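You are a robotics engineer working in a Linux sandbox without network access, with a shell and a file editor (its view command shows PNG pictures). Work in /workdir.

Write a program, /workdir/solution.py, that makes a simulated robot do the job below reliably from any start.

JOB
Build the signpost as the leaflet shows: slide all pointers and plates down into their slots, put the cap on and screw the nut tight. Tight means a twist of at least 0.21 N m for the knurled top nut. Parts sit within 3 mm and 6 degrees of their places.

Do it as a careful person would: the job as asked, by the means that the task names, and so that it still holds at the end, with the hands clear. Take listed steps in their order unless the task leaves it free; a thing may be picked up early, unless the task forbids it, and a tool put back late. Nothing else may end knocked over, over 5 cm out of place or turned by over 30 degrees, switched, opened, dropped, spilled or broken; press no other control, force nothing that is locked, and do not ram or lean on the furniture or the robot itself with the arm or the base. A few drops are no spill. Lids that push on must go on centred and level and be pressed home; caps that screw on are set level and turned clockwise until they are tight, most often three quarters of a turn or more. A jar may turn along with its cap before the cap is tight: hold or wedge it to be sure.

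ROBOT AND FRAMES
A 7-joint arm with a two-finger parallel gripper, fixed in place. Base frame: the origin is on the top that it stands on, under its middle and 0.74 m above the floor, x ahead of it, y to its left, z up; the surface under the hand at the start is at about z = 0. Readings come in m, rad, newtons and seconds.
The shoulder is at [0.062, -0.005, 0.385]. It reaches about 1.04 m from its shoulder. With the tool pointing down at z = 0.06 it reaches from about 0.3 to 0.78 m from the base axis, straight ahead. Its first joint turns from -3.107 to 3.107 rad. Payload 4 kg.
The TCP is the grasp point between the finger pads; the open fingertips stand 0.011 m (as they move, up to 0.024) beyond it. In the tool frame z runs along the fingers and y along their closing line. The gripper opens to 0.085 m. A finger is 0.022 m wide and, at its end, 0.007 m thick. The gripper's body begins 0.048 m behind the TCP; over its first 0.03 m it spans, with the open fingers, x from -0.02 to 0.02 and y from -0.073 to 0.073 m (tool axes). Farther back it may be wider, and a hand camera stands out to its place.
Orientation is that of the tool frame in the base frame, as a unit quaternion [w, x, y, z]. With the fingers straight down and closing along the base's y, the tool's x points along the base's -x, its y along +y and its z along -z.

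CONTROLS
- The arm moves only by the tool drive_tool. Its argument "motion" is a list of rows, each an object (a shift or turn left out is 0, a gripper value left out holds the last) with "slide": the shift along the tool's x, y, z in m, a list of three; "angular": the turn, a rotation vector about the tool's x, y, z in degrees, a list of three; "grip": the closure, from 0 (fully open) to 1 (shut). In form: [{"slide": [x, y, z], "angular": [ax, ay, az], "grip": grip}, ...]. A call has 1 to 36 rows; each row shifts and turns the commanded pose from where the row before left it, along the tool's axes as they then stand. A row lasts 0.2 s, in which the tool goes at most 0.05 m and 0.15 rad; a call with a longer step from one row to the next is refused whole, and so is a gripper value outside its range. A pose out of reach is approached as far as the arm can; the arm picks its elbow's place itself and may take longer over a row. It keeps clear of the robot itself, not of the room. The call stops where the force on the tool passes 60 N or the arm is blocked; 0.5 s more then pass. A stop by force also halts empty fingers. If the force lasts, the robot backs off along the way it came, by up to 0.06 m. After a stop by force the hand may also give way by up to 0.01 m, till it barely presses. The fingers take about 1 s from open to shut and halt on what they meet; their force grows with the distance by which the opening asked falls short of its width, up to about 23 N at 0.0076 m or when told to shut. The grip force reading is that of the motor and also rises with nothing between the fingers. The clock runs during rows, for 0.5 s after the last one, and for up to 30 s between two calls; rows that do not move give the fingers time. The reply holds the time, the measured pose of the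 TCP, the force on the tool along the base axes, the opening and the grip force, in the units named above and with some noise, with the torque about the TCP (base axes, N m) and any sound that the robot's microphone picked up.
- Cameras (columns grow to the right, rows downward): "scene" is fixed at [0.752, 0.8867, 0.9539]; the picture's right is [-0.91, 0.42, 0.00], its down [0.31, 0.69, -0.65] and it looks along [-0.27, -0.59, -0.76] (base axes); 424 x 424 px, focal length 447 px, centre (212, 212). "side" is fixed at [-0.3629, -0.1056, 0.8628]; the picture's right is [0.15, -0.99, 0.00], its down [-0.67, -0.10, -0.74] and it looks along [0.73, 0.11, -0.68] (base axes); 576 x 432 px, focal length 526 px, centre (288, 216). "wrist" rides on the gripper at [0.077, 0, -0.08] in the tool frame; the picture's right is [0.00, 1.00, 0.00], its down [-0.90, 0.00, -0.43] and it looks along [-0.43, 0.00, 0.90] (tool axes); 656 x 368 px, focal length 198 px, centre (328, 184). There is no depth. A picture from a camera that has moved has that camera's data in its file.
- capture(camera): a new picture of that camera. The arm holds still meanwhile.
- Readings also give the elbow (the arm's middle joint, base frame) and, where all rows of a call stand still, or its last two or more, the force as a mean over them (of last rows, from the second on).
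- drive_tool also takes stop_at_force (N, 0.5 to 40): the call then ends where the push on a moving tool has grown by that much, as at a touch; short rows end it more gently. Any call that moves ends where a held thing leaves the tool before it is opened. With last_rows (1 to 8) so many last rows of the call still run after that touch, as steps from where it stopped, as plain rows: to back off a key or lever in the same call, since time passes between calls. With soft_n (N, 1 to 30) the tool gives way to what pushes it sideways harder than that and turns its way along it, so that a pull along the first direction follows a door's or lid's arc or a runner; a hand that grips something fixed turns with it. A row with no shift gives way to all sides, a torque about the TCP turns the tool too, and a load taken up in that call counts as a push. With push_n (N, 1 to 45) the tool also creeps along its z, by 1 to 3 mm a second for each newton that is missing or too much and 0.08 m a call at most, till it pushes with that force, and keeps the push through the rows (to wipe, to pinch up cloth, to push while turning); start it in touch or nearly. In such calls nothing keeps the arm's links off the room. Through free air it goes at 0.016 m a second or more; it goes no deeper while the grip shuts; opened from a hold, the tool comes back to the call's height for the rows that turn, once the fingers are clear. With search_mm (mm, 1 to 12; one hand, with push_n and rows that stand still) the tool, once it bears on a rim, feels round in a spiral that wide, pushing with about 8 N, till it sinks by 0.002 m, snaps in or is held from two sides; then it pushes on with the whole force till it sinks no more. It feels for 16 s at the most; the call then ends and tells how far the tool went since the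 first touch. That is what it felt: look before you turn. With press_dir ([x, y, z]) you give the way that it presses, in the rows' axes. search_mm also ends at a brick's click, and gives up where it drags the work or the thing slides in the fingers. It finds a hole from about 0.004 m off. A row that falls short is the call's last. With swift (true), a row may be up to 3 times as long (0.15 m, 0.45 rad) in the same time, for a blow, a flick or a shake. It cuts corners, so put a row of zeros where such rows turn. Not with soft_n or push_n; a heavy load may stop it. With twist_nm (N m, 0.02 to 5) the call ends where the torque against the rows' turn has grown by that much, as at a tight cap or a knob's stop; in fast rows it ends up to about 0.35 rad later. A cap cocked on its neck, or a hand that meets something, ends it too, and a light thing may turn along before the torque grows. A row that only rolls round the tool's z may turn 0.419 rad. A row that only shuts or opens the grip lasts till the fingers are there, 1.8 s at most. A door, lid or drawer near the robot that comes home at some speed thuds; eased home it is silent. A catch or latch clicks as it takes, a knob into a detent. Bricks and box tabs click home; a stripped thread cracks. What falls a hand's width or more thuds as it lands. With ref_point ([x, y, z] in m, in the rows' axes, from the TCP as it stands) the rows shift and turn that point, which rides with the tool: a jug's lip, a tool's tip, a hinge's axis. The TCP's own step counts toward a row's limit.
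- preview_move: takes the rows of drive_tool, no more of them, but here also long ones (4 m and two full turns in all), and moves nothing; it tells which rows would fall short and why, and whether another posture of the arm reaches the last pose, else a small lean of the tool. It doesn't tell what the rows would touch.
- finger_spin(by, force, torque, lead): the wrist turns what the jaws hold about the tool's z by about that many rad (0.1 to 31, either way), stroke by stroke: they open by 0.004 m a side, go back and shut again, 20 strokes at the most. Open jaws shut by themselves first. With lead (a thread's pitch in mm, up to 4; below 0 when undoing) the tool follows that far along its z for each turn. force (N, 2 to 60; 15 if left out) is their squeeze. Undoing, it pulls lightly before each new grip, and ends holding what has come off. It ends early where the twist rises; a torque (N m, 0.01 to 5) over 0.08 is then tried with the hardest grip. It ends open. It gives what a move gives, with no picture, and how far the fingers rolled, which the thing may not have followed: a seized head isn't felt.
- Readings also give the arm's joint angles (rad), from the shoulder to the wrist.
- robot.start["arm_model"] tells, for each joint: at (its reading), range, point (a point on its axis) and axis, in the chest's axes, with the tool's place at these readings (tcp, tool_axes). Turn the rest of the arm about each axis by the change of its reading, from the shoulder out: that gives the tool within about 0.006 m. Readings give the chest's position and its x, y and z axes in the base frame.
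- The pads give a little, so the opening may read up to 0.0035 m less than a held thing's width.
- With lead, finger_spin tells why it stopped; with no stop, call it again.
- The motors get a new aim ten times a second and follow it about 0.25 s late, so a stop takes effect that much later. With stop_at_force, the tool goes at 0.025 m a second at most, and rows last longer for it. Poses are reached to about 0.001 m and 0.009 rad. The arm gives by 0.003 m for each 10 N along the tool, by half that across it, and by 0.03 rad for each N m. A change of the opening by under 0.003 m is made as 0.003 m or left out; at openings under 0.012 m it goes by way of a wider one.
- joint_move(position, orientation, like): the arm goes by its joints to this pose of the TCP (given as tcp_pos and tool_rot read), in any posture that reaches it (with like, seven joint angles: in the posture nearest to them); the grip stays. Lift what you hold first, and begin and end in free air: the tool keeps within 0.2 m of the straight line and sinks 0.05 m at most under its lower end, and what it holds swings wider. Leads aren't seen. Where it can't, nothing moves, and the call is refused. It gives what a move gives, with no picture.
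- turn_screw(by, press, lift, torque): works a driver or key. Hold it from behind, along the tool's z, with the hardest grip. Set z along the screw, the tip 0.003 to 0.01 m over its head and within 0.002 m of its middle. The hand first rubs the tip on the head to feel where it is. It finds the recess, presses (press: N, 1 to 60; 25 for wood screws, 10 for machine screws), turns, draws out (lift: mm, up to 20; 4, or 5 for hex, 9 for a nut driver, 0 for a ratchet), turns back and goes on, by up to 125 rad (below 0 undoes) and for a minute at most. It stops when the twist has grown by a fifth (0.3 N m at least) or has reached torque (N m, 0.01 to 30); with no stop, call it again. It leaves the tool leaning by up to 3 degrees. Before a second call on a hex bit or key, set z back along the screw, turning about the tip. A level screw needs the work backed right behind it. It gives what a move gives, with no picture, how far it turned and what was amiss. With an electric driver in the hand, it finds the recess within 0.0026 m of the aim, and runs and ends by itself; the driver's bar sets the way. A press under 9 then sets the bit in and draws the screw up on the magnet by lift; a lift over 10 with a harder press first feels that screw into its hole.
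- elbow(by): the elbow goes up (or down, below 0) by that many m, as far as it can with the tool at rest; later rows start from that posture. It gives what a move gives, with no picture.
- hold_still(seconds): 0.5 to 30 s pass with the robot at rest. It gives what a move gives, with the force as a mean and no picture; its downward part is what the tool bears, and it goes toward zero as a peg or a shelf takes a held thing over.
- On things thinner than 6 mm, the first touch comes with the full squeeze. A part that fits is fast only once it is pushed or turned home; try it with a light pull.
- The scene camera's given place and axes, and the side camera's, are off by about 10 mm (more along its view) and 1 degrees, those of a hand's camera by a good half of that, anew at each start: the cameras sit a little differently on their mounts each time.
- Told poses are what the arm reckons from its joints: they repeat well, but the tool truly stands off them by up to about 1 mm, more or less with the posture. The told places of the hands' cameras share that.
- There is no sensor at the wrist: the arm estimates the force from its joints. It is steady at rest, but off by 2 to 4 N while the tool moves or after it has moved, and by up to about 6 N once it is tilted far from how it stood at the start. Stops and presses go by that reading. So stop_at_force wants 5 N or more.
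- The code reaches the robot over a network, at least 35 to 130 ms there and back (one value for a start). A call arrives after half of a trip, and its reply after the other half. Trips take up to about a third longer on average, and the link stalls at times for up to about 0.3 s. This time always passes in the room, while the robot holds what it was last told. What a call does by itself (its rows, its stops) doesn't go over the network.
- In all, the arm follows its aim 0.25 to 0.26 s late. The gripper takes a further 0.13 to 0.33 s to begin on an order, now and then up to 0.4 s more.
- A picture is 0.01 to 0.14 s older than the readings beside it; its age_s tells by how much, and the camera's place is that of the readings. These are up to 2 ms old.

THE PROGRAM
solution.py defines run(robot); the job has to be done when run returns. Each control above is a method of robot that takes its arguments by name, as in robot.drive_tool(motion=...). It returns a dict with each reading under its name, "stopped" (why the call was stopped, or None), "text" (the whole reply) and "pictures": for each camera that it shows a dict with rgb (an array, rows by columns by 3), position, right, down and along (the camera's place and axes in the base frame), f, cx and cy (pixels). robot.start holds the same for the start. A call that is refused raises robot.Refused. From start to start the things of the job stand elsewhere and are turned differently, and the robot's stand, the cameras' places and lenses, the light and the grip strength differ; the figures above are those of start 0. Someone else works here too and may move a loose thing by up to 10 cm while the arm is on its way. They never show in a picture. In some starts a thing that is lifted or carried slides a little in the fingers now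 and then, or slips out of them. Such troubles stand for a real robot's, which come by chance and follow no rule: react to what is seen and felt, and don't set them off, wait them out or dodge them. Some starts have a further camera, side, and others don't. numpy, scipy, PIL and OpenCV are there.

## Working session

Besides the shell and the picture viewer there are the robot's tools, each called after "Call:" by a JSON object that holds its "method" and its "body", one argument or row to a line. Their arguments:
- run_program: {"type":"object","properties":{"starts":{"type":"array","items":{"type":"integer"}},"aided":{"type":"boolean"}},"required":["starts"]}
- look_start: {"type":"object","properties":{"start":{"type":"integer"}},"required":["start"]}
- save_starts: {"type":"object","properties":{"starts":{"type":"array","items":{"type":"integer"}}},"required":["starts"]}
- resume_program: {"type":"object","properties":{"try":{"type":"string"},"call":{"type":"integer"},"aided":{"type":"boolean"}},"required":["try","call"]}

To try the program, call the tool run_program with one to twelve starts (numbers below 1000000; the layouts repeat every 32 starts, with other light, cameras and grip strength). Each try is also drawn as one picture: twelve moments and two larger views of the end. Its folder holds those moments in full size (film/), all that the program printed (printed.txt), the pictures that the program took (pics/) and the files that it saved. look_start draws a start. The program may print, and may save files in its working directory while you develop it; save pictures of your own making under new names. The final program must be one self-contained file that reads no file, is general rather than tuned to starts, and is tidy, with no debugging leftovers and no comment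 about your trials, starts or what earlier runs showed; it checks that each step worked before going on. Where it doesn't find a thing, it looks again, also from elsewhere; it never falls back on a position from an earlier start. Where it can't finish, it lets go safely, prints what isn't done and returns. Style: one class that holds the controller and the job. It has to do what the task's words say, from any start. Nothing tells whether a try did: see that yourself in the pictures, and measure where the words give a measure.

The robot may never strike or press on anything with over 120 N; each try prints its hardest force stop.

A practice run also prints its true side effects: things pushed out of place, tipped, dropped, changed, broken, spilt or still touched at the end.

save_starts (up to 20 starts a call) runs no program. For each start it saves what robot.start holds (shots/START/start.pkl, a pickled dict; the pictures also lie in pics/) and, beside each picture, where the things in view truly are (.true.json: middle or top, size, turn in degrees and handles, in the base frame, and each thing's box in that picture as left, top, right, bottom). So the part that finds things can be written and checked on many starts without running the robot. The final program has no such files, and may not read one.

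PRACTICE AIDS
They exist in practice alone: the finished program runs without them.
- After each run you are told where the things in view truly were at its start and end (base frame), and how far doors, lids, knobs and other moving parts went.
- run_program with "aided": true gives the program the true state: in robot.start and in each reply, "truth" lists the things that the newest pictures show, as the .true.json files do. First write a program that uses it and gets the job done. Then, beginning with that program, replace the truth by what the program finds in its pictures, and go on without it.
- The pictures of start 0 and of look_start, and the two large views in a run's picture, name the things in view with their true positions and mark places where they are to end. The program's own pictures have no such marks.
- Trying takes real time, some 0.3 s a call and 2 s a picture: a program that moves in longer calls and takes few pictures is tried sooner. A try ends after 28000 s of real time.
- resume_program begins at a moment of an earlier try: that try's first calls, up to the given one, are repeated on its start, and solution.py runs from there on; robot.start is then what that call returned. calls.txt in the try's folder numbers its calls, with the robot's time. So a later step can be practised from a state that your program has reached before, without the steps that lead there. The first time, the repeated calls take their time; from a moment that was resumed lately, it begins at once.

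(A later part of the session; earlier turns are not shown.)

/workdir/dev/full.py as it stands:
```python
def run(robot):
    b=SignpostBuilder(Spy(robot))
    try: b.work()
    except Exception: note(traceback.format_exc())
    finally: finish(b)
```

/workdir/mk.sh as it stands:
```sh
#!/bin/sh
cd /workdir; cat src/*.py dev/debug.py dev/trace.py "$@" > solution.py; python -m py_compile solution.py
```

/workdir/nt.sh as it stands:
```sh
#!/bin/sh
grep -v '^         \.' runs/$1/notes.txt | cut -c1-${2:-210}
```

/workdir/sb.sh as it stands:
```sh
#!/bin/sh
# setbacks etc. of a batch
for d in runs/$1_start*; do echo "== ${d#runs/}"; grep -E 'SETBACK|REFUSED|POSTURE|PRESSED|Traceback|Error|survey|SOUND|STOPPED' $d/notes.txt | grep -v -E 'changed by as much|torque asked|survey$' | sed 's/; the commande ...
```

```bash
cd /workdir && ./nt.sh 023_start20 190 | tail -32; sed -n '405,414p' runs/023_start20/calls.txt
```

```text
[ 578| 912] 289 height red pointer -2 d[0 0 2] yaw-0 tilt0/1
[ 594| 939] 295 locate pink pointer d[0 0 0] yaw0 tilt0/0 0.84 0.71/0.44
[ 614| 961] 304  picked (x42 z19 l10) last [0.73, 1, 0.55]
[ 616| 964] call 305 joint_move STOPPED the held thing left the tool; the commanded pose is now the measured one
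[ 616| 964] 305 SETBACK the arm stopped: the held thing left the tool; the commanded pose is now the measured one @ attempt build fit_in over_seat go_to_best travel swing
[ 634| 993] 311 locate pink pointer d[0 0 0] yaw-0 tilt0/0 0.83 0.72/0.44
[ 654|1014] 320  picked (x42 z19 l10) last [0.73, 1, 0.56]
[ 667|1034] 327  gauge (x42 z19 l10) w 0.004 [-0.  -0.   0.9  0.   0.3  0. ] d[0 0 0] yaw-0 tilt0/0 m 0.66
[ 675|1048] 338   steps 7 sight [-0.  -0.1] [-0.1 -0. ] [-0.2 -0.1]
[ 683|1057] 341  let go
[ 688|1062] 344 height pink pointer 22 d[  0   0 -22] yaw-0 tilt0/1
[ 698|1073] 350 PRESSED pink pointer 0.022000000000000002
[ 704|1082] 354 height pink pointer -1 d[0 0 2] yaw-0 tilt0/1
[ 725|1110] 361 locate blue pointer d[ 0  1 -1] yaw-0 tilt0/0 0.67 0.66/0.46
[ 742|1129] 369  picked (x42 z19 l-0) last [0.82, 1, 0.78]
[ 755|1149] 376  gauge (x42 z19 l-0) w 0.004 [-1.8 -0.  -0.3 -0.   3.9  0. ] d[0 0 2] yaw-0 tilt4/5 m 0.81
[ 764|1162] 387   steps 7 sight [0.1 0.2] [-0.   0.3] [0.2 0.1]
[ 770|1169] 390  let go
[ 776|1175] 393 height blue pointer -2 d[ 0 -1  2] yaw-0 tilt0/1
[ 790|1191] 399 locate yellow pointer d[0 1 0] yaw0 tilt90/90 0.83 0.69/0.47
[ 798|1198] 402 SETBACK the yellow pointer has been moved @ attempt build fetch pick
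[ 805|1207] REFUSED joint_move it found no way there; nothing moved from [ 1.41  0.39  0.    2.28 -0.08  0.52 -0.65] to [ 1.45  0.08  0.07  1.53 -0.04  1.58 -0.69] [0.108 0.33  0.485]
[ 805|1207] REFUSED joint_move it found no way there; nothing moved from [ 1.41  0.39  0.    2.28 -0.08  0.52 -0.65] to [ 1.45  0.08  0.07  1.53 -0.04  1.58 -0.69] [0.108 0.33  0.485]
[ 821|1224] 411 locate yellow pointer d[ 0  0 -1] yaw0 tilt90/90 0.81 0.52/0.40
[ 821|1224] 411 SETBACK no hold on the yellow pointer is in reach @ attempt build fetch pick
[ 834|1238] 416 locate yellow pointer d[0 0 0] yaw-0 tilt90/90 0.81 0.51/0.40
[ 834|1238] 416 SETBACK no hold on the yellow pointer is in reach @ attempt build fetch pick
[ 846|1253] 421 locate yellow pointer d[0 0 0] yaw-0 tilt90/90 0.8 0.52/0.40
[ 846|1253] 421 SETBACK no hold on the yellow pointer is in reach @ attempt build fetch pick
[ 859|1268] 426 locate yellow pointer d[0 0 0] yaw-0 tilt90/90 0.81 0.52/0.41
[ 859|1268] 426 SETBACK no hold on the yellow pointer is in reach @ attempt build fetch pick
[ 862|1270] end 5
405 804.7 s capture
406 808.8 s joint_move
407 808.9 s capture
408 817.0 s joint_move
409 817.1 s capture
410 820.8 s joint_move
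411 820.9 s capture
412 823.5 s drive_tool
413 829.8 s joint_move
414 829.9 s capture
```

```bash
cd /workdir && export OMP_NUM_THREADS=1 OPENBLAS_NUM_THREADS=1 && (timeout 560 python dev/ev3.py '023_*' 0 > tmp/s0.txt 2>&1 & timeout 560 python dev/ev3.py '023_*' 1 > tmp/s1.txt 2>&1; wait); cat tmp/s0.txt tmp/s1.txt
```

```text
023_start1 38s 79 76 80 69 72 85 70 71 100 63 77 78 65 49
023_start13 41s 70 70 75 64 59 84 79 38 100 74 83 76 52 45
023_start2 36s 87 73 57 66 71 80 69 67 100 66 82 75 56 54
023_start3 31s 79 78 77 72 69 79 71 67 100 75 87 85 51 49
023_start5 39s 89 79 71 73 72 66 76 34 100 49 83 75 56 50
023_start12 42s 82 76 73 49 80 66 79 37 100 50 87 77 69 51
023_start19 38s 84 62 75 72 68 83 70 64 100 13 85 77 46 47 
     brown pointer 0.13 d=[-7. 10. -0.] yaw=8 tilt=85/83
023_start20 35s 74 71 78 84 64 84 70 69 100 59 81 84 56 55
023_start4 35s 76 76 78 74 69 86 78 53 100 46 89 84 58 54
023_start9 36s 79 60 73 64 76 64 69 40 100 67 78 75 56 51
```

```bash
cd /workdir && ./mk.sh dev/full.py && rm -rf src_029 && cp -r src src_029
```

```text
(no output)
```

Call:
{"method": "run_program", "body": {
  "starts": [19,20,6,10,11,14,15,16,18,21,24,25],
  "aided": true
}}

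```text
start 19: the program ran to its end; ended at 1388 s after 724 calls; force stops 0; side effects: none; picture: runs/029_start19/film.png
truly, at the start (base frame, m): yellow pointer middle [0.615, 0.17, 0.028], turned 62.0 degrees; pink pointer middle [0.379, -0.039, 0.028], turned -87.0 degrees; brown pointer middle [0.483, 0.218, 0.01], turned -143.0 degrees; blue pointer middle [0.879, 0.348, 0.033], turned -54.0 degrees; red pointer middle [0.578, 0.562, 0.028], turned -126.0 degrees; green pointer middle [0.917, 0.5, 0.028], turned 61.0 degrees; snowflake plate middle [0.483, 0.162, 0.051], turned -52.0 degrees; house name plate middle [0.412, 0.106, 0.051], turned -52.0 degrees; post cap middle [0.636, 0.397, 0.008], turned -48.0 degrees; knurled top nut middle [0.585, 0.45, 0.013], turned 74.0 degrees
truly, at the end (base frame, m): yellow pointer middle [0.386, 0.231, 0.186], turned -135.0 degrees; pink pointer middle [0.386, 0.231, 0.131], turned -135.0 degrees; brown pointer middle [0.386, 0.231, 0.076], turned -135.0 degrees; blue pointer middle [0.547, 0.392, 0.186], turned 45.0 degrees; red pointer middle [0.547, 0.392, 0.131], turned 45.0 degrees; green pointer middle [0.547, 0.391, 0.076], turned 45.0 degrees; snowflake plate middle [0.479, 0.3, 0.091], turned -45.0 degrees; house name plate middle [0.479, 0.299, 0.174], turned -45.0 degrees; post cap middle [0.467, 0.311, 0.225], turned -45.0 degrees; knurled top nut middle [0.467, 0.311, 0.246], turned 46.0 degrees; plate stand middle [0.447, 0.134, 0.013], turned 38.0 degrees

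start 20: the program ran to its end; ended at 1538 s after 696 calls; force stops 0; side effects: none; picture: runs/029_start20/film.png
truly, at the start (base frame, m): yellow pointer middle [0.119, 0.31, 0.019], turned 11.0 degrees; pink pointer middle [0.323, 0.127, 0.028], turned -15.0 degrees; brown pointer middle [0.606, 0.344, 0.031], turned 24.0 degrees; blue pointer middle [0.615, 0.256, 0.028], turned 174.0 degrees; red pointer middle [0.864, 0.232, 0.037], turned -69.0 degrees; green pointer middle [0.481, 0.18, 0.028], turned -83.0 degrees; snowflake plate middle [0.365, 0.217, 0.051], turned -98.0 degrees; house name plate middle [0.276, 0.23, 0.051], turned -98.0 degrees; post cap middle [0.585, 0.173, 0.008], turned -87.0 degrees; knurled top nut middle [0.491, 0.44, 0.013], turned -66.0 degrees
truly, at the end (base frame, m): yellow pointer middle [0.386, 0.339, 0.186], turned 180.0 degrees; pink pointer middle [0.386, 0.339, 0.131], turned 180.0 degrees; brown pointer middle [0.386, 0.34, 0.076], turned 180.0 degrees; blue pointer middle [0.614, 0.34, 0.186], turned 0.0 degrees; red pointer middle [0.614, 0.34, 0.131], turned 0.0 degrees; green pointer middle [0.614, 0.34, 0.076], turned 0.0 degrees; snowflake plate middle [0.5, 0.322, 0.091], turned -90.0 degrees; house name plate middle [0.5, 0.322, 0.174], turned -90.0 degrees; post cap middle [0.5, 0.34, 0.225], turned -90.0 degrees; knurled top nut middle [0.5, 0.34, 0.246], turned 76.0 degrees; plate stand middle [0.32, 0.223, 0.013], turned -8.0 degrees; leaflet middle [0.766, 0.56, 0.133], turned 6.0 degrees

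start 6: the program ran to its end; ended at 1785 s after 898 calls; force stops 0; side effects: none; picture: runs/029_start6/film.png
truly, at the start (base frame, m): yellow pointer middle [0.556, 0.419, 0.005], turned -7.0 degrees; pink pointer middle [0.454, 0.142, 0.028], turned 16.0 degrees; brown pointer middle [0.056, 0.352, 0.011], turned -78.0 degrees; blue pointer middle [0.782, 0.185, 0.04], turned -10.0 degrees; red pointer middle [0.788, 0.04, 0.01], turned -46.0 degrees; green pointer middle [0.553, 0.276, 0.028], turned -151.0 degrees; snowflake plate middle [0.399, 0.234, 0.051], turned -88.0 degrees; house name plate middle [0.309, 0.231, 0.051], turned -88.0 degrees; post cap middle [0.751, 0.409, 0.008], turned 122.0 degrees; knurled top nut middle [0.406, 0.366, 0.013], turned 123.0 degrees
truly, at the end (base frame, m): yellow pointer middle [0.386, 0.34, 0.186], turned 180.0 degrees; pink pointer middle [0.386, 0.34, 0.131], turned -180.0 degrees; brown pointer middle [0.386, 0.34, 0.076], turned 180.0 degrees; blue pointer middle [0.614, 0.34, 0.186], turned 0.0 degrees; red pointer middle [0.614, 0.34, 0.131], turned 0.0 degrees; green pointer middle [0.614, 0.34, 0.076], turned 0.0 degrees; snowflake plate middle [0.5, 0.323, 0.091], turned -90.0 degrees; house name plate middle [0.5, 0.323, 0.174], turned -90.0 degrees; post cap middle [0.5, 0.34, 0.225], turned 90.0 degrees; knurled top nut middle [0.5, 0.34, 0.246], turned 159.0 degrees; plate stand middle [0.354, 0.232, 0.013], turned 2.0 degrees; pointer stand middle [0.77, 0.187, 0.014], turned -10.0 degrees

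start 10: the program ran to its end; ended at 1064 s after 513 calls; force stops 0; side effects: none; picture: runs/029_start10/film.png
truly, at the start (base frame, m): yellow pointer middle [0.352, -0.183, 0.04], turned 75.0 degrees; pink pointer middle [0.247, 0.132, 0.028], turned 100.0 degrees; brown pointer middle [0.484, 0.207, 0.028], turned -24.0 degrees; blue pointer middle [0.203, 0.528, 0.028], turned 71.0 degrees; red pointer middle [0.389, 0.413, 0.034], turned -82.0 degrees; green pointer middle [0.284, 0.592, 0.04], turned 92.0 degrees; snowflake plate middle [0.466, 0.085, 0.051], turned 9.0 degrees; house name plate middle [0.481, -0.003, 0.051], turned 9.0 degrees; post cap middle [0.545, 0.33, 0.008], turned -37.0 degrees; knurled top nut middle [0.549, 0.431, 0.013], turned 176.0 degrees; leaflet middle [0.021, 0.584, 0.133], turned 91.0 degrees
truly, at the end (base frame, m): yellow pointer middle [0.31, 0.086, 0.186], turned -90.0 degrees; pink pointer middle [0.31, 0.086, 0.131], turned -90.0 degrees; brown pointer middle [0.31, 0.086, 0.076], turned -90.0 degrees; blue pointer middle [0.31, 0.314, 0.186], turned 90.0 degrees; red pointer middle [0.31, 0.314, 0.131], turned 90.0 degrees; green pointer middle [0.31, 0.314, 0.076], turned 90.0 degrees; snowflake plate middle [0.327, 0.2, 0.091], turned -1.0 degrees; house name plate middle [0.327, 0.2, 0.174], turned 0.0 degrees; post cap middle [0.31, 0.2, 0.225], turned -90.0 degrees; knurled top nut middle [0.31, 0.2, 0.246], turned 143.0 degrees; plate stand middle [0.474, 0.041, 0.013], turned 99.0 degrees

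start 11: the program ran to its end; ended at 1123 s after 557 calls; force stops 0; side effects: none; picture: runs/029_start11/film.png
truly, at the start (base frame, m): yellow pointer middle [0.599, 0.129, 0.028], turned -5.0 degrees; pink pointer middle [0.365, 0.123, 0.028], turned -3.0 degrees; brown pointer middle [0.018, 0.348, 0.028], turned 140.0 degrees; blue pointer middle [0.824, 0.329, 0.028], turned -3.0 degrees; red pointer middle [0.746, 0.143, 0.028], turned -81.0 degrees; green pointer middle [0.539, 0.374, 0.034], turned -14.0 degrees; snowflake plate middle [0.386, 0.243, 0.051], turned -113.0 degrees; house name plate middle [0.303, 0.278, 0.051], turned -113.0 degrees; post cap middle [0.611, 0.27, 0.008], turned 113.0 degrees; knurled top nut middle [0.525, 0.215, 0.013], turned -122.0 degrees
truly, at the end (base frame, m): yellow pointer middle [0.386, 0.34, 0.186], turned 180.0 degrees; pink pointer middle [0.386, 0.34, 0.131], turned 180.0 degrees; brown pointer middle [0.386, 0.34, 0.076], turned 180.0 degrees; blue pointer middle [0.614, 0.339, 0.186], turned 0.0 degrees; red pointer middle [0.614, 0.34, 0.131], turned 0.0 degrees; green pointer middle [0.614, 0.34, 0.076], turned 0.0 degrees; snowflake plate middle [0.5, 0.322, 0.091], turned -90.0 degrees; house name plate middle [0.5, 0.323, 0.174], turned -90.0 degrees; post cap middle [0.5, 0.339, 0.225], turned 90.0 degrees; knurled top nut middle [0.5, 0.34, 0.246], turned -80.0 degrees; plate stand middle [0.345, 0.261, 0.013], turned -23.0 degrees; leaflet middle [0.735, 0.596, 0.133], turned -13.0 degrees

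start 14: the program ran to its end; ended at 1407 s after 679 calls; force stops 0; side effects: none; picture: runs/029_start14/film.png
truly, at the start (base frame, m): yellow pointer middle [0.277, 0.331, 0.04], turned -175.0 degrees; pink pointer middle [0.413, 0.521, 0.005], turned 7.0 degrees; brown pointer middle [0.4, 0.418, 0.037], turned 8.0 degrees; blue pointer middle [0.607, 0.174, 0.028], turned -129.0 degrees; red pointer middle [0.815, 0.052, 0.011], turned -133.0 degrees; green pointer middle [0.915, 0.395, 0.028], turned -172.0 degrees; snowflake plate middle [0.427, 0.228, 0.051], turned -60.0 degrees; house name plate middle [0.35, 0.182, 0.051], turned -60.0 degrees; post cap middle [0.389, 0.059, 0.008], turned 58.0 degrees; knurled top nut middle [0.643, 0.324, 0.013], turned -34.0 degrees
truly, at the end (base frame, m): yellow pointer middle [0.436, 0.29, 0.186], turned 180.0 degrees; pink pointer middle [0.436, 0.29, 0.131], turned 180.0 degrees; brown pointer middle [0.436, 0.29, 0.076], turned 180.0 degrees; blue pointer middle [0.664, 0.289, 0.186], turned 0.0 degrees; red pointer middle [0.664, 0.29, 0.131], turned 0.0 degrees; green pointer middle [0.664, 0.29, 0.076], turned 0.0 degrees; snowflake plate middle [0.55, 0.272, 0.091], turned -90.0 degrees; house name plate middle [0.55, 0.273, 0.174], turned -90.0 degrees; post cap middle [0.55, 0.29, 0.225], turned 90.0 degrees; knurled top nut middle [0.55, 0.29, 0.246], turned -13.0 degrees; plate stand middle [0.389, 0.205, 0.013], turned 30.0 degrees

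start 15: the program ran to its end; ended at 1082 s after 525 calls; force stops 0; side effects: none; picture: runs/029_start15/film.png
truly, at the start (base frame, m): yellow pointer middle [0.192, -0.267, 0.028], turned 61.0 degrees; pink pointer middle [0.496, -0.004, 0.03], turned -59.0 degrees; brown pointer middle [0.441, 0.175, 0.032], turned 34.0 degrees; blue pointer middle [0.69, 0.122, 0.028], turned -41.0 degrees; red pointer middle [0.811, 0.132, 0.034], turned -29.0 degrees; green pointer middle [0.698, 0.343, 0.038], turned -38.0 degrees; snowflake plate middle [0.358, -0.016, 0.051], turned -26.0 degrees; house name plate middle [0.32, -0.098, 0.051], turned -26.0 degrees; post cap middle [0.584, 0.084, 0.008], turned -132.0 degrees; knurled top nut middle [0.683, -0.019, 0.013], turned -60.0 degrees
truly, at the end (base frame, m): yellow pointer middle [0.315, 0.019, 0.186], turned -135.0 degrees; pink pointer middle [0.315, 0.019, 0.131], turned -135.0 degrees; brown pointer middle [0.315, 0.019, 0.076], turned -135.0 degrees; blue pointer middle [0.477, 0.179, 0.186], turned 45.0 degrees; red pointer middle [0.477, 0.18, 0.131], turned 45.0 degrees; green pointer middle [0.476, 0.18, 0.076], turned 45.0 degrees; snowflake plate middle [0.408, 0.087, 0.091], turned -45.0 degrees; house name plate middle [0.408, 0.087, 0.174], turned -45.0 degrees; post cap middle [0.397, 0.099, 0.225], turned -135.0 degrees; knurled top nut middle [0.396, 0.099, 0.246], turned 2.0 degrees; plate stand middle [0.339, -0.057, 0.013], turned 65.0 degrees

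start 16: the program ran to its end; ended at 1473 s after 764 calls; force stops 0; side effects: none; picture: runs/029_start16/film.png
truly, at the start (base frame, m): yellow pointer middle [0.384, 0.47, 0.04], turned 75.0 degrees; pink pointer middle [0.472, 0.341, 0.041], turned 61.0 degrees; brown pointer middle [0.437, 0.455, 0.04], turned 75.0 degrees; blue pointer middle [0.342, 0.042, 0.028], turned 47.0 degrees; red pointer middle [0.147, -0.306, 0.005], turned -59.0 degrees; green pointer middle [0.35, -0.164, 0.018], turned -20.0 degrees; snowflake plate middle [0.183, 0.288, 0.051], turned -171.0 degrees; house name plate middle [0.168, 0.376, 0.051], turned -171.0 degrees; post cap middle [0.409, -0.089, 0.008], turned 132.0 degrees; knurled top nut middle [0.178, 0.108, 0.013], turned -105.0 degrees
truly, at the end (base frame, m): yellow pointer middle [0.34, 0.314, 0.186], turned 90.0 degrees; pink pointer middle [0.34, 0.314, 0.131], turned 90.0 degrees; brown pointer middle [0.34, 0.314, 0.076], turned 90.0 degrees; blue pointer middle [0.34, 0.086, 0.186], turned -90.0 degrees; red pointer middle [0.34, 0.086, 0.131], turned -90.0 degrees; green pointer middle [0.34, 0.086, 0.076], turned -90.0 degrees; snowflake plate middle [0.322, 0.2, 0.091], turned -180.0 degrees; house name plate middle [0.323, 0.201, 0.174], turned -180.0 degrees; post cap middle [0.34, 0.2, 0.225], turned 180.0 degrees; knurled top nut middle [0.34, 0.2, 0.246], turned 1.0 degrees; plate stand middle [0.175, 0.332, 0.013], turned -81.0 degrees; pointer stand middle [0.434, 0.443, 0.014], turned -105.0 degrees

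start 18: the program ran to its end; ended at 1939 s after 910 calls; force stops 0; side effects: none; picture: runs/029_start18/film.png
truly, at the start (base frame, m): yellow pointer middle [0.506, 0.089, 0.028], turned -13.0 degrees; pink pointer middle [0.053, 0.32, 0.04], turned 10.0 degrees; brown pointer middle [0.066, 0.291, 0.04], turned -170.0 degrees; blue pointer middle [0.42, 0.347, 0.028], turned -164.0 degrees; red pointer middle [0.827, 0.115, 0.028], turned -33.0 degrees; green pointer middle [0.7, 0.36, 0.04], turned 0.0 degrees; snowflake plate middle [0.33, 0.223, 0.051], turned -100.0 degrees; house name plate middle [0.242, 0.239, 0.051], turned -100.0 degrees; post cap middle [0.653, 0.113, 0.008], turned -86.0 degrees; knurled top nut middle [0.271, 0.139, 0.013], turned 116.0 degrees
truly, at the end (base frame, m): yellow pointer middle [0.336, 0.29, 0.186], turned 180.0 degrees; pink pointer middle [0.336, 0.29, 0.131], turned 180.0 degrees; brown pointer middle [0.336, 0.29, 0.076], turned 180.0 degrees; blue pointer middle [0.564, 0.289, 0.186], turned 0.0 degrees; red pointer middle [0.564, 0.29, 0.131], turned 0.0 degrees; green pointer middle [0.564, 0.29, 0.076], turned 0.0 degrees; snowflake plate middle [0.45, 0.273, 0.091], turned -90.0 degrees; house name plate middle [0.45, 0.273, 0.174], turned -90.0 degrees; post cap middle [0.45, 0.29, 0.225], turned 0.0 degrees; knurled top nut middle [0.45, 0.29, 0.246], turned 152.0 degrees; plate stand middle [0.289, 0.231, 0.013], turned -12.0 degrees; pointer stand middle [0.687, 0.305, 0.014], turned 0.0 degrees

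start 21: the program ran to its end; ended at 1192 s after 610 calls; force stops 0; side effects: none; picture: runs/029_start21/film.png
truly, at the start (base frame, m): yellow pointer middle [0.68, 0.404, 0.028], turned 33.0 degrees; pink pointer middle [0.635, 0.109, 0.028], turned 69.0 degrees; brown pointer middle [0.798, 0.304, 0.04], turned 27.0 degrees; blue pointer middle [0.211, -0.056, 0.028], turned 67.0 degrees; red pointer middle [0.37, 0.147, 0.028], turned 129.0 degrees; green pointer middle [0.298, -0.217, 0.04], turned -145.0 degrees; snowflake plate middle [0.44, 0.215, 0.051], turned 138.0 degrees; house name plate middle [0.499, 0.282, 0.051], turned 138.0 degrees; post cap middle [0.436, -0.035, 0.008], turned -10.0 degrees; knurled top nut middle [0.342, 0.076, 0.013], turned -122.0 degrees; plate stand middle [0.47, 0.248, 0.013], turned -132.0 degrees
truly, at the end (base frame, m): yellow pointer middle [0.604, 0.123, 0.186], turned 45.0 degrees; pink pointer middle [0.604, 0.123, 0.131], turned 45.0 degrees; brown pointer middle [0.604, 0.123, 0.076], turned 45.0 degrees; blue pointer middle [0.443, -0.038, 0.186], turned -135.0 degrees; red pointer middle [0.443, -0.038, 0.131], turned -135.0 degrees; green pointer middle [0.443, -0.038, 0.076], turned -135.0 degrees; snowflake plate middle [0.511, 0.055, 0.091], turned 135.0 degrees; house name plate middle [0.512, 0.055, 0.174], turned 135.0 degrees; post cap middle [0.524, 0.042, 0.225], turned -135.0 degrees; knurled top nut middle [0.523, 0.042, 0.246], turned 79.0 degrees; plate stand middle [0.47, 0.248, 0.013], turned -132.0 degrees; pointer stand middle [0.333, -0.214, 0.014], turned -141.0 degrees; leaflet middle [0.519, -0.361, 0.133], turned -128.0 degrees

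start 24: the program ran to its end; ended at 1255 s after 589 calls; force stops 0; side effects: none; picture: runs/029_start24/film.png
truly, at the start (base frame, m): yellow pointer middle [0.464, -0.151, 0.005], turned 32.0 degrees; pink pointer middle [0.253, -0.078, 0.04], turned -98.0 degrees; brown pointer middle [0.445, 0.167, 0.028], turned 100.0 degrees; blue pointer middle [0.248, 0.402, 0.031], turned -107.0 degrees; red pointer middle [0.402, 0.701, 0.028], turned -104.0 degrees; green pointer middle [0.218, 0.665, 0.04], turned 159.0 degrees; snowflake plate middle [0.367, 0.188, 0.051], turned 4.0 degrees; house name plate middle [0.373, 0.099, 0.051], turned 4.0 degrees; post cap middle [0.469, 0.418, 0.008], turned -166.0 degrees; knurled top nut middle [0.213, 0.193, 0.013], turned 122.0 degrees
truly, at the end (base frame, m): yellow pointer middle [0.26, 0.186, 0.186], turned -90.0 degrees; pink pointer middle [0.26, 0.186, 0.131], turned -90.0 degrees; brown pointer middle [0.26, 0.186, 0.076], turned -90.0 degrees; blue pointer middle [0.261, 0.414, 0.186], turned 90.0 degrees; red pointer middle [0.26, 0.414, 0.131], turned 90.0 degrees; green pointer middle [0.26, 0.414, 0.076], turned 90.0 degrees; snowflake plate middle [0.277, 0.3, 0.091], turned 0.0 degrees; house name plate middle [0.277, 0.299, 0.174], turned 0.0 degrees; post cap middle [0.26, 0.3, 0.225], turned 180.0 degrees; knurled top nut middle [0.41, 0.349, 0.013], turned 119.0 degrees; plate stand middle [0.37, 0.144, 0.013], turned 94.0 degrees; pointer stand middle [0.262, 0.662, 0.014], turned 87.0 degrees
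Not done: knurled top nut

start 25: the program ran to its end; ended at 1266 s after 633 calls; force stops 0; side effects: none; picture: runs/029_start25/film.png
truly, at the start (base frame, m): yellow pointer middle [0.569, -0.025, 0.008], turned -144.0 degrees; pink pointer middle [0.551, 0.247, 0.028], turned 149.0 degrees; brown pointer middle [0.77, 0.278, 0.04], turned 65.0 degrees; blue pointer middle [0.13, -0.272, 0.04], turned 41.0 degrees; red pointer middle [0.258, -0.351, 0.028], turned 47.0 degrees; green pointer middle [0.323, -0.194, 0.028], turned 133.0 degrees; snowflake plate middle [0.357, 0.152, 0.051], turned 98.0 degrees; house name plate middle [0.446, 0.164, 0.051], turned 98.0 degrees; post cap middle [0.345, -0.12, 0.008], turned 140.0 degrees; knurled top nut middle [0.485, 0.065, 0.013], turned 101.0 degrees
truly, at the end (base frame, m): yellow pointer middle [0.533, 0.052, 0.186], turned 45.0 degrees; pink pointer middle [0.533, 0.052, 0.131], turned 45.0 degrees; brown pointer middle [0.533, 0.052, 0.076], turned 45.0 degrees; blue pointer middle [0.372, -0.109, 0.186], turned -135.0 degrees; red pointer middle [0.372, -0.109, 0.131], turned -135.0 degrees; green pointer middle [0.372, -0.109, 0.076], turned -135.0 degrees; snowflake plate middle [0.44, -0.016, 0.091], turned 135.0 degrees; house name plate middle [0.44, -0.017, 0.174], turned 135.0 degrees; post cap middle [0.453, -0.028, 0.225], turned -135.0 degrees; knurled top nut middle [0.453, -0.028, 0.246], turned 93.0 degrees; plate stand middle [0.401, 0.158, 0.013], turned -172.0 degrees
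```

```bash
cd /workdir && ./nt.sh 029_start24 230 | tail -42
```

```text
[ 757|1508] 408   steps 8 sight [ 0.1 -0.2] [ 0.2 -0. ] [0.2 0.1]
[ 765|1524] call 409 drive_tool STOPPED stopped in row 35: the force on the tool changed by as much as was asked; the commanded pose now lies on the row's line, as far along as the tool got
[ 768|1528] 411  let go
[ 772|1533] 413 height snowflake plate 0.0 d[1 0 0] yaw-0 tilt0/0
[ 781|1547] 418 locate house name plate d[2 0 0] yaw-1 tilt1/0 0.63 
[ 795|1565] 426  picked (x15 z26 l30) last [0.81, 1, 0.83]
[ 803|1584] 434  gauge (x15 z26 l30) w 0.064 [-0.1 -0.1  0.8 -0.2  1.2  0. ] d[ 2 -1 -1] yaw1 tilt1/2 m 0.58
[ 812|1605] 446   steps 8 sight [-0.1  0. ] [-0.1 -0.1] [-0.3  0.1]
[ 820|1617] 449  let go
[ 823|1622] 451 height house name plate 1 d[1 1 0] yaw-0 tilt0/0
[ 831|1634] 455 locate post cap d[ 1 -1  0] yaw-1 tilt1/0 0.83 
[ 846|1653] 463  picked (x0 z25 l-0) last [0.85, 1, 0.87]
[ 854|1672] 471  gauge (x0 z25 l-0) w 0.0451 [-0.3  0.1 -0.1  0.1  0.  -0.1] d[ 1 -1  0] yaw0 tilt0/1 m 0.87
[ 871|1705] 493   steps 18 sight [-0.1 -0.2] [-0.2 -0.1] [-0.1 -0.2]
[ 875|1711] 496  let go
[ 880|1717] 499 height post cap -1 d[1 0 0] yaw-0 tilt0/0
[ 895|1734] REFUSED joint_move it found no way there; nothing moved from [ 1.59  0.85 -0.04  2.14  0.77  0.64  2.5 ] to [ 1.27  0.03 -0.16  1.5   0.53  0.75  2.7 ] [0.24  0.539 0.649]
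[ 895|1735] REFUSED joint_move it found no way there; nothing moved from [ 1.59  0.85 -0.04  2.14  0.77  0.64  2.5 ] to [ 1.28  0.29 -0.58  1.24  0.56  1.53  2.6 ] [0.123 0.475 0.534]
[ 918|1764] 508 locate knurled top nut d[ 1  0 -1] yaw-0 tilt0/0 0.8 
[ 921|1768] 509 SETBACK no clear way for the arm @ attempt build fetch pick go_to_best
[ 936|1787] 516 locate knurled top nut d[1 0 0] yaw-0 tilt0/0 0.82 
[ 946|1798] 522 SETBACK the hand met something on its way to the knurled top nut @ attempt build fetch pick
[ 969|1825] 531 locate knurled top nut d[ 1  0 -1] yaw-0 tilt0/0 0.83 
[ 971|1829] 532 SETBACK no clear way for the arm @ attempt build fetch pick go_to_best
[ 999|1860] 543 locate knurled top nut d[ 1  0 -1] yaw-0 tilt0/0 0.82 
[1001|1864] 544 SETBACK no clear way for the arm @ attempt build fetch pick go_to_best
[1029|1894] 556 locate knurled top nut d[ 1  0 -1] yaw-0 tilt0/0 0.81 
[1056|1925] 565  picked (x-0 z29 l-0*) last [0.87, 1, 0.87]
[1056|1945] 565 SETBACK no clear way for the arm @ attempt build fetch park go_to_best
[1077|1997] 566 SETBACK no clear way for the arm @ attempt build fetch park go_to_best
[1098|2055] 567 SETBACK no clear way for the arm @ attempt build fetch park go_to_best
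[1121|2112] 568 SETBACK no clear way for the arm @ attempt build fetch park go_to_best
[1143|2161] 569 SETBACK no clear way for the arm @ attempt build fetch park go_to_best
[1163|2211] 570 SETBACK no clear way for the arm @ attempt build fetch park go_to_best
[1182|2256] 571 SETBACK no clear way for the arm @ attempt <lambda> park go_to_best
[1201|2296] 572 SETBACK no clear way for the arm @ attempt <lambda> park go_to_best
[1218|2334] 573 SETBACK no clear way for the arm @ attempt <lambda> park go_to_best
[1247|2382] 582  gauge (x-0 z29 l-0*) w 0.0301 [ 1.3  0.1 -0.7 -0.  -0.1  0. ] d[0 1 1] yaw-0 tilt0/0 m 0.79
[1252|2390] call 585 drive_tool STOPPED stopped in row 8: the force on the tool changed by as much as was asked; the commanded pose now lies on the row's line, as far along as the tool got
[1255|2393] 587  let go
[1255|2393] 587  parked
[1255|2393] end 9
```

```bash
cd /workdir && ./sb.sh 029 170 | grep -v REFUSED; grep -c REFUSED runs/029_*/notes.txt; grep -h DRAGGED runs/029_*/notes.txt
```

```text
== 029_start10
[  41] 21 survey | house 0.41 d[-1  0  3] yaw-1 tilt1/0 | secon 0.41 [337. 577.  14.]
[  85] call 27 POSTURE [ 0.44 -0.    0.    2.43 -0.81  0.41 -1.83] [ 0.58 -0.01  0.13  2.43 -0.79  0.4  -1.85]
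== 029_start11
[  43] 21 survey | blue  0.63 d[-1  0 15] yaw0 tilt2/0
[ 702] call 399 POSTURE [-0.04  0.05 -0.49  2.    1.04  0.62 -0.57] [ 0.14  0.04 -0.3   2.    1.03  0.61 -0.57]
== 029_start14
[  50] 24 survey | red p 0.36 d[ 2  4 -5] yaw-2 tilt81/90 | secon 0.42 [874. 192.  14.]
[1112] call 607 joint_move STOPPED the held thing left the tool
[1112] 607 SETBACK the arm stopped: the held thing left the tool  build fit_in over_seat go_to_best travel swing
== 029_start15
[  41] 21 survey | brown 0.44 d[2 1 5] yaw-2 tilt179/3
[  89] call 27 POSTURE [ 0.22  0.04 -0.    2.39 -0.32  0.21 -2.72] [ 0.39  0.04  0.18  2.39 -0.36  0.22 -2.68]
[ 281] call 117 POSTURE [0.2  0.   0.01 1.54 0.   1.6  0.59] [ 0.08  0.01 -0.12  1.54 -0.    1.6   0.59]
== 029_start16
[  42] 21 survey | house 0.39 d[1 2 5] yaw0 tilt2/0 | brown 0.42 d[ 4  2 -5] yaw-0 tilt1/0 | secon 0.44 [ 233. -197.   14.]
[ 404] call 192 drive_tool STOPPED stopped in row 6: the held thing left the tool
[ 404] 192 SETBACK the arm stopped: stopped in row 6: the held thing left the tool  build fetch pick move
[ 606] 310 PRESSED pink pointer 0.024
[ 745] 400 SETBACK the blue pointer would not go in  build fit_in
== 029_start18
[ 288] call 126 joint_move STOPPED the held thing left the tool
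[ 288] 126 SETBACK the arm stopped: the held thing left the tool  build fit_in over_seat go_to_best travel swing
[ 336] call 146 drive_tool STOPPED stopped in row 3: the held thing left the tool
[ 336] 146 SETBACK the arm stopped: stopped in row 3: the held thing left the tool  build fetch park gauge move
[ 526] 259 PRESSED pink pointer 0.022000000000000002
[ 574] call 281 drive_tool STOPPED stopped in row 1: the held thing left the tool
[ 574] 281 SETBACK the arm stopped: stopped in row 1: the held thing left the tool  build fit_in gauge move
[ 622] call 301 joint_move STOPPED the held thing left the tool
[ 622] 301 SETBACK the arm stopped: the held thing left the tool  build fetch park go_to_best travel swing
[ 666] call 319 joint_move STOPPED the held thing left the tool
[ 666] 319 SETBACK the arm stopped: the held thing left the tool  build fetch park go_to_best travel swing
[ 715] call 337 joint_move STOPPED the held thing left the tool
[ 715] 337 SETBACK the arm stopped: the held thing left the tool  build fetch park go_to_best travel swing
[ 765] call 356 joint_move STOPPED the held thing left the tool
[ 765] 356 SETBACK the arm stopped: the held thing left the tool  build fetch park go_to_best travel swing
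[ 819] call 372 drive_tool STOPPED stopped in row 5: the held thing left the tool
[ 819] 372 SETBACK the arm stopped: stopped in row 5: the held thing left the tool  build fetch pick move
[ 957] call 440 joint_move STOPPED the held thing left the tool
[ 957] 440 SETBACK the arm stopped: the held thing left the tool  build fetch park go_to_best travel swing
[1397] 680 SETBACK no hold on the house name plate was in reach  build fetch pick
== 029_start19
[  46] 23 survey | brown 0.26 d[-9 -4 15] yaw-180 tilt179/83 | first 0.42 [247.  47.  14.] | secon 0.43 [787. 484.  14.]
[ 374] 179 SETBACK the brown pointer has been moved  build fetch pick
[ 470] 255 SETBACK the brown pointer would not go in  build fit_in
[ 740] call 421 drive_tool STOPPED stopped in row 6: the held thing left the tool
[ 740] 421 SETBACK the arm stopped: stopped in row 6: the held thing left the tool  build fetch pick move
== 029_start20
[  44] 23 survey | green 0.73 d[-3 13  2] yaw-1 tilt0/0
[ 434] call 221 joint_move STOPPED the held thing left the tool
[ 434] 221 SETBACK the arm stopped: the held thing left the tool  build fit_in over_seat go_to_best travel swing
[ 687] call 350 joint_move STOPPED the held thing left the tool
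[ 687] 350 SETBACK the arm stopped: the held thing left the tool  build fetch park go_to_best travel swing
[1055] call 559 joint_move STOPPED the held thing left the tool
[1055] 559 SETBACK the arm stopped: the held thing left the tool  build fit_in over_seat go_to_best travel swing
[1116] call 584 joint_move STOPPED the held thing left the tool
[1116] 584 SETBACK the arm stopped: the held thing left the tool  build fetch park go_to_best travel swing
== 029_start21
[  44] 21 survey | house 0.39 d[-3  1 -1] yaw0 tilt1/0
[ 251] 116 PRESSED green pointer 0.072
== 029_start24
[ 921] 509 SETBACK no clear way for the arm  build fetch pick go_to_best
[ 946] 522 SETBACK the hand met something on its way to the knurled top nut  build fetch pick
[ 971] 532 SETBACK no clear way for the arm  build fetch pick go_to_best
[1001] 544 SETBACK no clear way for the arm  build fetch pick go_to_best
[1056] 565 SETBACK no clear way for the arm  build fetch park go_to_best
[1077] 566 SETBACK no clear way for the arm  build fetch park go_to_best
[1098] 567 SETBACK no clear way for the arm  build fetch park go_to_best
[1121] 568 SETBACK no clear way for the arm  build fetch park go_to_best
[1143] 569 SETBACK no clear way for the arm  build fetch park go_to_best
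[1163] 570 SETBACK no clear way for the arm  build fetch park go_to_best
[1182] 571 SETBACK no clear way for the arm  <lambda> park go_to_best
[1201] 572 SETBACK no clear way for the arm  <lambda> park go_to_best
[1218] 573 SETBACK no clear way for the arm  <lambda> park go_to_best
== 029_start25
[  34] call 13 POSTURE [-0.84  0.    0.    2.15  0.04  1.18 -1.61] [-0.66 -0.    0.18  2.15  0.04  1.18 -1.61]
[ 467] call 247 drive_tool STOPPED stopped in row 6: the held thing left the tool
[ 467] 247 SETBACK the arm stopped: stopped in row 6: the held thing left the tool  build fetch pick move
[ 924] call 531 drive_tool STOPPED stopped in row 5: the held thing left the tool
[ 924] 531 SETBACK the arm stopped: stopped in row 5: the held thing left the tool  build fetch pick move
== 029_start6
[  64] 27 survey | house 0.44 d[-2 -1  1] yaw-0 tilt2/0
[ 163] call 57 joint_move STOPPED the held thing left the tool
[ 163] 57 SETBACK the arm stopped: the held thing left the tool  build fit_in over_seat go_to_best travel swing
[ 212] call 77 drive_tool STOPPED stopped in row 4: the held thing left the tool
[ 212] 77 SETBACK the arm stopped: stopped in row 4: the held thing left the tool  build fetch pick move
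[ 693] call 319 joint_move STOPPED the held thing left the tool
[ 693] 319 SETBACK the arm stopped: the held thing left the tool  build fetch park go_to_best travel swing
[ 795] 371 PRESSED red pointer 0.023000000000000003
[1106] 542 SETBACK the arm stopped: it fell short  build fit_in move
[1117] 556 SETBACK the arm stopped: it fell short  build fit_in move
[1137] 576 SETBACK the arm stopped: it fell short  build fit_in move
[1212] 635 SETBACK the yellow pointer would not go in  build fit_in
runs/029_start10/notes.txt:0
runs/029_start11/notes.txt:0
runs/029_start14/notes.txt:1
runs/029_start15/notes.txt:0
runs/029_start16/notes.txt:0
runs/029_start18/notes.txt:2
runs/029_start19/notes.txt:2
runs/029_start20/notes.txt:0
runs/029_start21/notes.txt:0
runs/029_start24/notes.txt:2
runs/029_start25/notes.txt:0
runs/029_start6/notes.txt:1
[1397|2408] 680 DRAGGED house name plate [0.273 0.191 0.051]
```

```bash
cd /workdir && ./nt.sh 029_start18 170 | grep -v -E 'changed by as much|REFUSED| let go| steps |STOPPED' | sed -n '8,200p' | cut -c1-150
```

```text
[ 188| 528] 74 locate brown pointer d[0 0 0] yaw-1 tilt0/0 0.63 0.81/0.64
[ 207| 557] 83  picked (x42 z19 l-0) last [0.47, 1, 0.66]
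[ 225| 600] 94  gauge (x42 z19 l-0) w 0.0038 [-2.   0.   2.2 -0.   3.2  0. ] d[ 0 -1 -1] yaw-0 tilt3/3 m 0.71
[ 247| 642] 111 height brown pointer -2 d[ 0 -1  2] yaw-0 tilt0/1
[ 269| 675] 118 locate red pointer d[ 1 -2 -1] yaw0 tilt1/0 0.79 0.79/0.57
[ 286| 696] 125  picked (x42 z19 l-0) last [0.78, 1, 0.69]
[ 288| 701] 126 SETBACK the arm stopped: the held thing left the tool; the commanded pose is now the measured one @ attempt build fit_in over_seat go_
[ 308| 736] 132 locate red pointer d[-3  0  0] yaw-0 tilt85/86 0.61 0.55/0.79
[ 324| 758] 140  picked (x2 z0 l0* T) last [0.7, 1, 0.66]
[ 336| 786] 146 SETBACK the arm stopped: stopped in row 3: the held thing left the tool; the commanded pose is now the measured one @ attempt build fe
[ 354| 820] 152 locate red pointer d[-1  0 -1] yaw-0 tilt0/0 0.84 0.79/0.57
[ 375| 842] 160  picked (x42 z19 l-0) last [0.82, 1, 0.74]
[ 397| 883] 170  gauge (x42 z19 l-0) w 0.0038 [-2.1 -0.   1.5 -0.   3.3 -0. ] d[ 1  0 -2] yaw-0 tilt3/3 m 0.78
[ 418| 917] 188 height red pointer -2 d[ 0 -1  2] yaw-0 tilt0/1
[ 443| 950] 196 locate pink pointer d[ 1  0 -1] yaw-1 tilt0/0 0.75 0.75/0.41
[ 464| 977] 205  picked (x42 z19 l-0) last [0.76, 1, 0.63]
[ 474| 998] 213  gauge (x42 z19 l-0) w 0.0038 [-0.1  0.1  0.1  0.1 -0.4 -0. ] d[-1  0  0] yaw-0 tilt0/0 m 0.65
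[ 494|1040] 236  gauge (x42 z19 l-0) w 0.0038 [-1.2  0.1 -0.   0.1  2.9  0. ] d[ 0 -1  1] yaw-0 tilt3/4 m 0.57
[ 516|1079] 254 height pink pointer 22 d[  0  -1 -22] yaw-0 tilt0/1
[ 526|1094] 259 PRESSED pink pointer 0.022000000000000002
[ 531|1102] 262 height pink pointer -2 d[ 0 -1  2] yaw-0 tilt0/1
[ 541|1125] 266 locate blue pointer d[ 1 -1 -1] yaw-0 tilt0/0 0.76 0.53/0.39
[ 560|1150] 274  picked (x42 z19 l-0) last [0.79, 1, 0.68]
[ 574|1180] 281 SETBACK the arm stopped: stopped in row 1: the held thing left the tool; the commanded pose is now the measured one @ attempt build fi
[ 603|1231] 293 locate blue pointer d[ 1 -1 -1] yaw-0 tilt89/90 0.75 0.54/0.71
[ 617|1251] 300  picked (x2 z0 l0* T) last [0.77, 1, 0.72]
[ 622|1262] 301 SETBACK the arm stopped: the held thing left the tool; the commanded pose is now the measured one @ attempt build fetch park go_to_bes
[ 640|1293] 308 locate blue pointer d[ 0 -1 -1] yaw0 tilt89/89 0.78 0.51/0.73
[ 662|1321] 318  picked (x2 z0 l0* T) last [0.78, 1, 0.73]
[ 666|1331] 319 SETBACK the arm stopped: the held thing left the tool; the commanded pose is now the measured one @ attempt build fetch park go_to_bes
[ 682|1361] 326 locate blue pointer d[ 0 -1 -1] yaw-0 tilt98/97 0.76 0.50/0.70
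[ 702|1387] 334  picked (x2 z0 l0* T) last [0.8, 1, 0.75]
[ 715|1414] 337 SETBACK the arm stopped: the held thing left the tool; the commanded pose is now the measured one @ attempt build fetch park go_to_bes
[ 741|1466] 347 locate blue pointer d[ 1 -1 -1] yaw-1 tilt90/90 0.77 0.50/0.74
[ 760|1494] 355  picked (x95 z0 l-0* edge) last [0.85, 1, 0.81]
[ 765|1505] 356 SETBACK the arm stopped: the held thing left the tool; the commanded pose is now the measured one @ attempt build fetch park go_to_bes
[ 790|1542] 363 locate blue pointer d[ 0 -1 -1] yaw0 tilt89/90 0.8 0.67/0.56
[ 819|1575] 372 SETBACK the arm stopped: stopped in row 5: the held thing left the tool; the commanded pose is now the measured one @ attempt build fe
[ 834|1602] 378 locate blue pointer d[ 0 -1 -1] yaw-0 tilt89/90 0.77 0.71/0.53
[ 852|1625] 386  picked (x75 z0 l-0* edge) last [0.83, 1, 0.8]
[ 860|1643] 393  gauge (x75 z0 l-0* edge) w 0.0549 [ 0.3 -0.   2.9  0.   0.  -0.1] d[ 1 -1 -1] yaw-0 tilt90/90 m 0.8
[ 868|1655] 398  parked
[ 875|1664] 402 locate blue pointer d[ 1 -1 -2] yaw-0 tilt90/90 0.83 0.72/0.53
[ 891|1683] 409  picked (x95 z0 l-0* edge) last [0.87, 1, 0.87]
[ 906|1714] 418  gauge (x95 z0 l-0* edge) w 0.0553 [-0.8 -0.   2.3 -0.   0.4 -0.3] d[2 0 0] yaw28 tilt90/90 m 0.88
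[ 915|1728] 423  parked
[ 926|1743] 429 locate blue pointer d[ 1 -1 -1] yaw-42 tilt90/90 0.8 0.78/0.54
[ 946|1768] 438  picked (x160 z19 l30*) last [0.75, 1, 0.76]
[ 957|1789] 440 SETBACK the arm stopped: the held thing left the tool; the commanded pose is now the measured one @ attempt build fetch park go_to_bes
[ 983|1830] 450 locate blue pointer d[ 0  0 -2] yaw-0 tilt90/90 0.79 0.74/0.51
[ 997|1848] 459  picked (x2 z0 l-0* T) last [0.77, 1, 0.72]
[1005|1864] 466  gauge (x2 z0 l-0* T) w 0.0038 [-2.3 -0.  18.1 -0.1  0.5  0.1] d[-1  0 -8] yaw-0 tilt89/90 m 0.4
[1013|1877] 471  parked
[1020|1886] 475 locate blue pointer d[ 0 -1 -1] yaw-0 tilt91/90 0.8 0.72/0.52
[1041|1907] 483  picked (x95 z0 l-0* edge) last [0.85, 1, 0.84]
[1063|1950] 493  gauge (x95 z0 l-0* edge) w 0.0549 [ 0.3  0.1  2.2 -0.   0.1  0. ] d[ 2 -1  0] yaw153 tilt90/90 m 0.88
[1071|1960] 498  parked
[1083|1972] 504 locate blue pointer d[ 0  0 -2] yaw91 tilt90/90 0.82 0.77/0.53
[1102|1994] 513  picked (x160 z19 l30*) last [0.75, 1, 0.74]
[1119|2025] 522  gauge (x160 z19 l30*) w 0.0038 [-0.8 -0.  26.3 -0.1 -0.3 -0.1] d[-21  11   7] yaw-0 tilt0/8 m 0.72
[1127|2036] 527  parked
[1140|2052] 532 locate blue pointer d[ 2 -1  3] yaw-0 tilt2/0 0.71 0.74/0.54
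[1156|2070] 539  picked (x42 z19 l-0) last [0.74, 1, 0.71]
[1176|2107] 549  gauge (x42 z19 l-0) w 0.0038 [-1.3  0.   1.5 -0.  -1.2  0. ] d[1 0 2] yaw-0 tilt1/1 m 0.79
[1195|2143] 569  gauge (x42 z19 l-0) w 0.0038 [-2.3 -0.   1.6 -0.1  0.1  0. ] d[ 1 -1 -2] yaw-0 tilt1/1 m 0.82
[1215|2172] 587 height blue pointer -2 d[0 0 2] yaw-0 tilt0/1
[1226|2185] 591 locate yellow pointer d[-1  0 -1] yaw-0 tilt1/0 0.85 0.74/0.55
[1245|2206] 599  picked (x42 z19 l-0) last [0.68, 1, 0.57]
[1262|2238] 608  gauge (x42 z19 l-0) w 0.0038 [ 0.3  0.1  0.6  0.1 -0.6  0. ] d[0 0 0] yaw-0 tilt1/0 m 0.71
[1283|2267] 626 height yellow pointer -2 d[ 0 -1  2] yaw-0 tilt0/1
[1295|2280] 632 locate snowflake plate d[ 0 -1  1] yaw-1 tilt0/0 0.69 
[1312|2297] 639  picked (x15 z26 l70) last [0.63, 1, 0.55]
[1337|2334] 650  gauge (x15 z26 l70) w 0.064 [-0.5 -0.1  2.2  0.   3.4 -0.1] d[ 0  0 -1] yaw0 tilt4/3 m 0.6
[1359|2363] 667 height snowflake plate 0.0 d[ 0 -1  0] yaw-0 tilt0/0
[1369|2375] 673 locate house name plate d[ 0 -1  0] yaw-1 tilt1/0 0.71 
[1397|2408] 680 DRAGGED house name plate [0.273 0.191 0.051]
[1397|2408] 680 SETBACK no hold on the house name plate was in reach @ attempt build fetch pick
[1430|2451] 697 locate house name plate d[ 0 -1  0] yaw-0 tilt0/0 0.61 
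[1456|2478] 707  picked (x10 z26 l10*) last [0.7, 1, 0.44]
[1478|2518] 717  gauge (x10 z26 l10*) w 0.064 [-0.   0.1  0.2  0.1  0.1 -0. ] d[ 0 -1  1] yaw-1 tilt2/1 m 0.53
[1486|2531] 722  parked
[1492|2538] 726 locate house name plate d[ 0 -1  0] yaw0 tilt0/0 0.73 
[1512|2559] 735  picked (x15 z26 l30) last [0.78, 1, 0.88]
[1531|2593] 745  gauge (x15 z26 l30) w 0.064 [-0.6 -0.1  0.2 -0.  -0.1  0.1] d[ 0 -1  0] yaw-0 tilt0/0 m 0.56
[1551|2625] 763 height house name plate 1 d[ 0 -1  0] yaw-0 tilt0/0
[1561|2636] 768 locate post cap d[ 0 -1 -1] yaw0 tilt1/0 0.85 
[1575|2652] 776  picked (x0 z25 l-0) last [0.87, 1, 0.9]
[1585|2674] 784  gauge (x0 z25 l-0) w 0.0451 [-0.4  0.  -0.1  0.1  0.  -0.1] d[ 1 -1 -1] yaw-0 tilt0/1 m 0.84
[1607|2712] 809 height post cap 0.0 d[ 0 -1  0] yaw-0 tilt0/0
[1619|2726] 814 locate knurled top nut d[0 0 0] yaw-0 tilt0/0 0.82 
[1633|2743] 822  picked (x3 z28 l7*) last [0.82, 1, 0.83]
[1647|2772] 830  gauge (x3 z28 l7*) w 0.0301 [-0.5  0.   0.2 -0.   0.2 -0. ] d[-1 -2  0] yaw-0 tilt0/0 m 0.93
[1655|2784] 835  parked
[1661|2792] 839 locate knurled top nut d[0 0 0] yaw0 tilt0/0 0.82 
[1675|2807] 847  picked (x0 z26 l-0) last [0.71, 1, 0.66]
[1685|2825] 855  gauge (x0 z26 l-0) w 0.0301 [-0.5 -0.   0.3  0.   0.1  0. ] d[ 0 -1  1] yaw0 tilt0/0 m 0.68
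[1702|2852] 874 height knurled top nut 5 d[ 0 -1 -7] yaw0 tilt0/0
[1778|2953] 881  screw False
[1785|2960] 886 height knurled top nut 2 d[ 0 -1 -4] yaw0 tilt0/0
[1864|3064] 893  screw False
[1870|3071] 897 height knurled top nut -1 d[ 0 -1 -1] yaw0 tilt0/0
[1934|3174] 905  screw True
[1938|3179] 908 height knurled top nut 1 d[ 0 -1  0] yaw0 tilt0/0
[1938|3179] end 10
```

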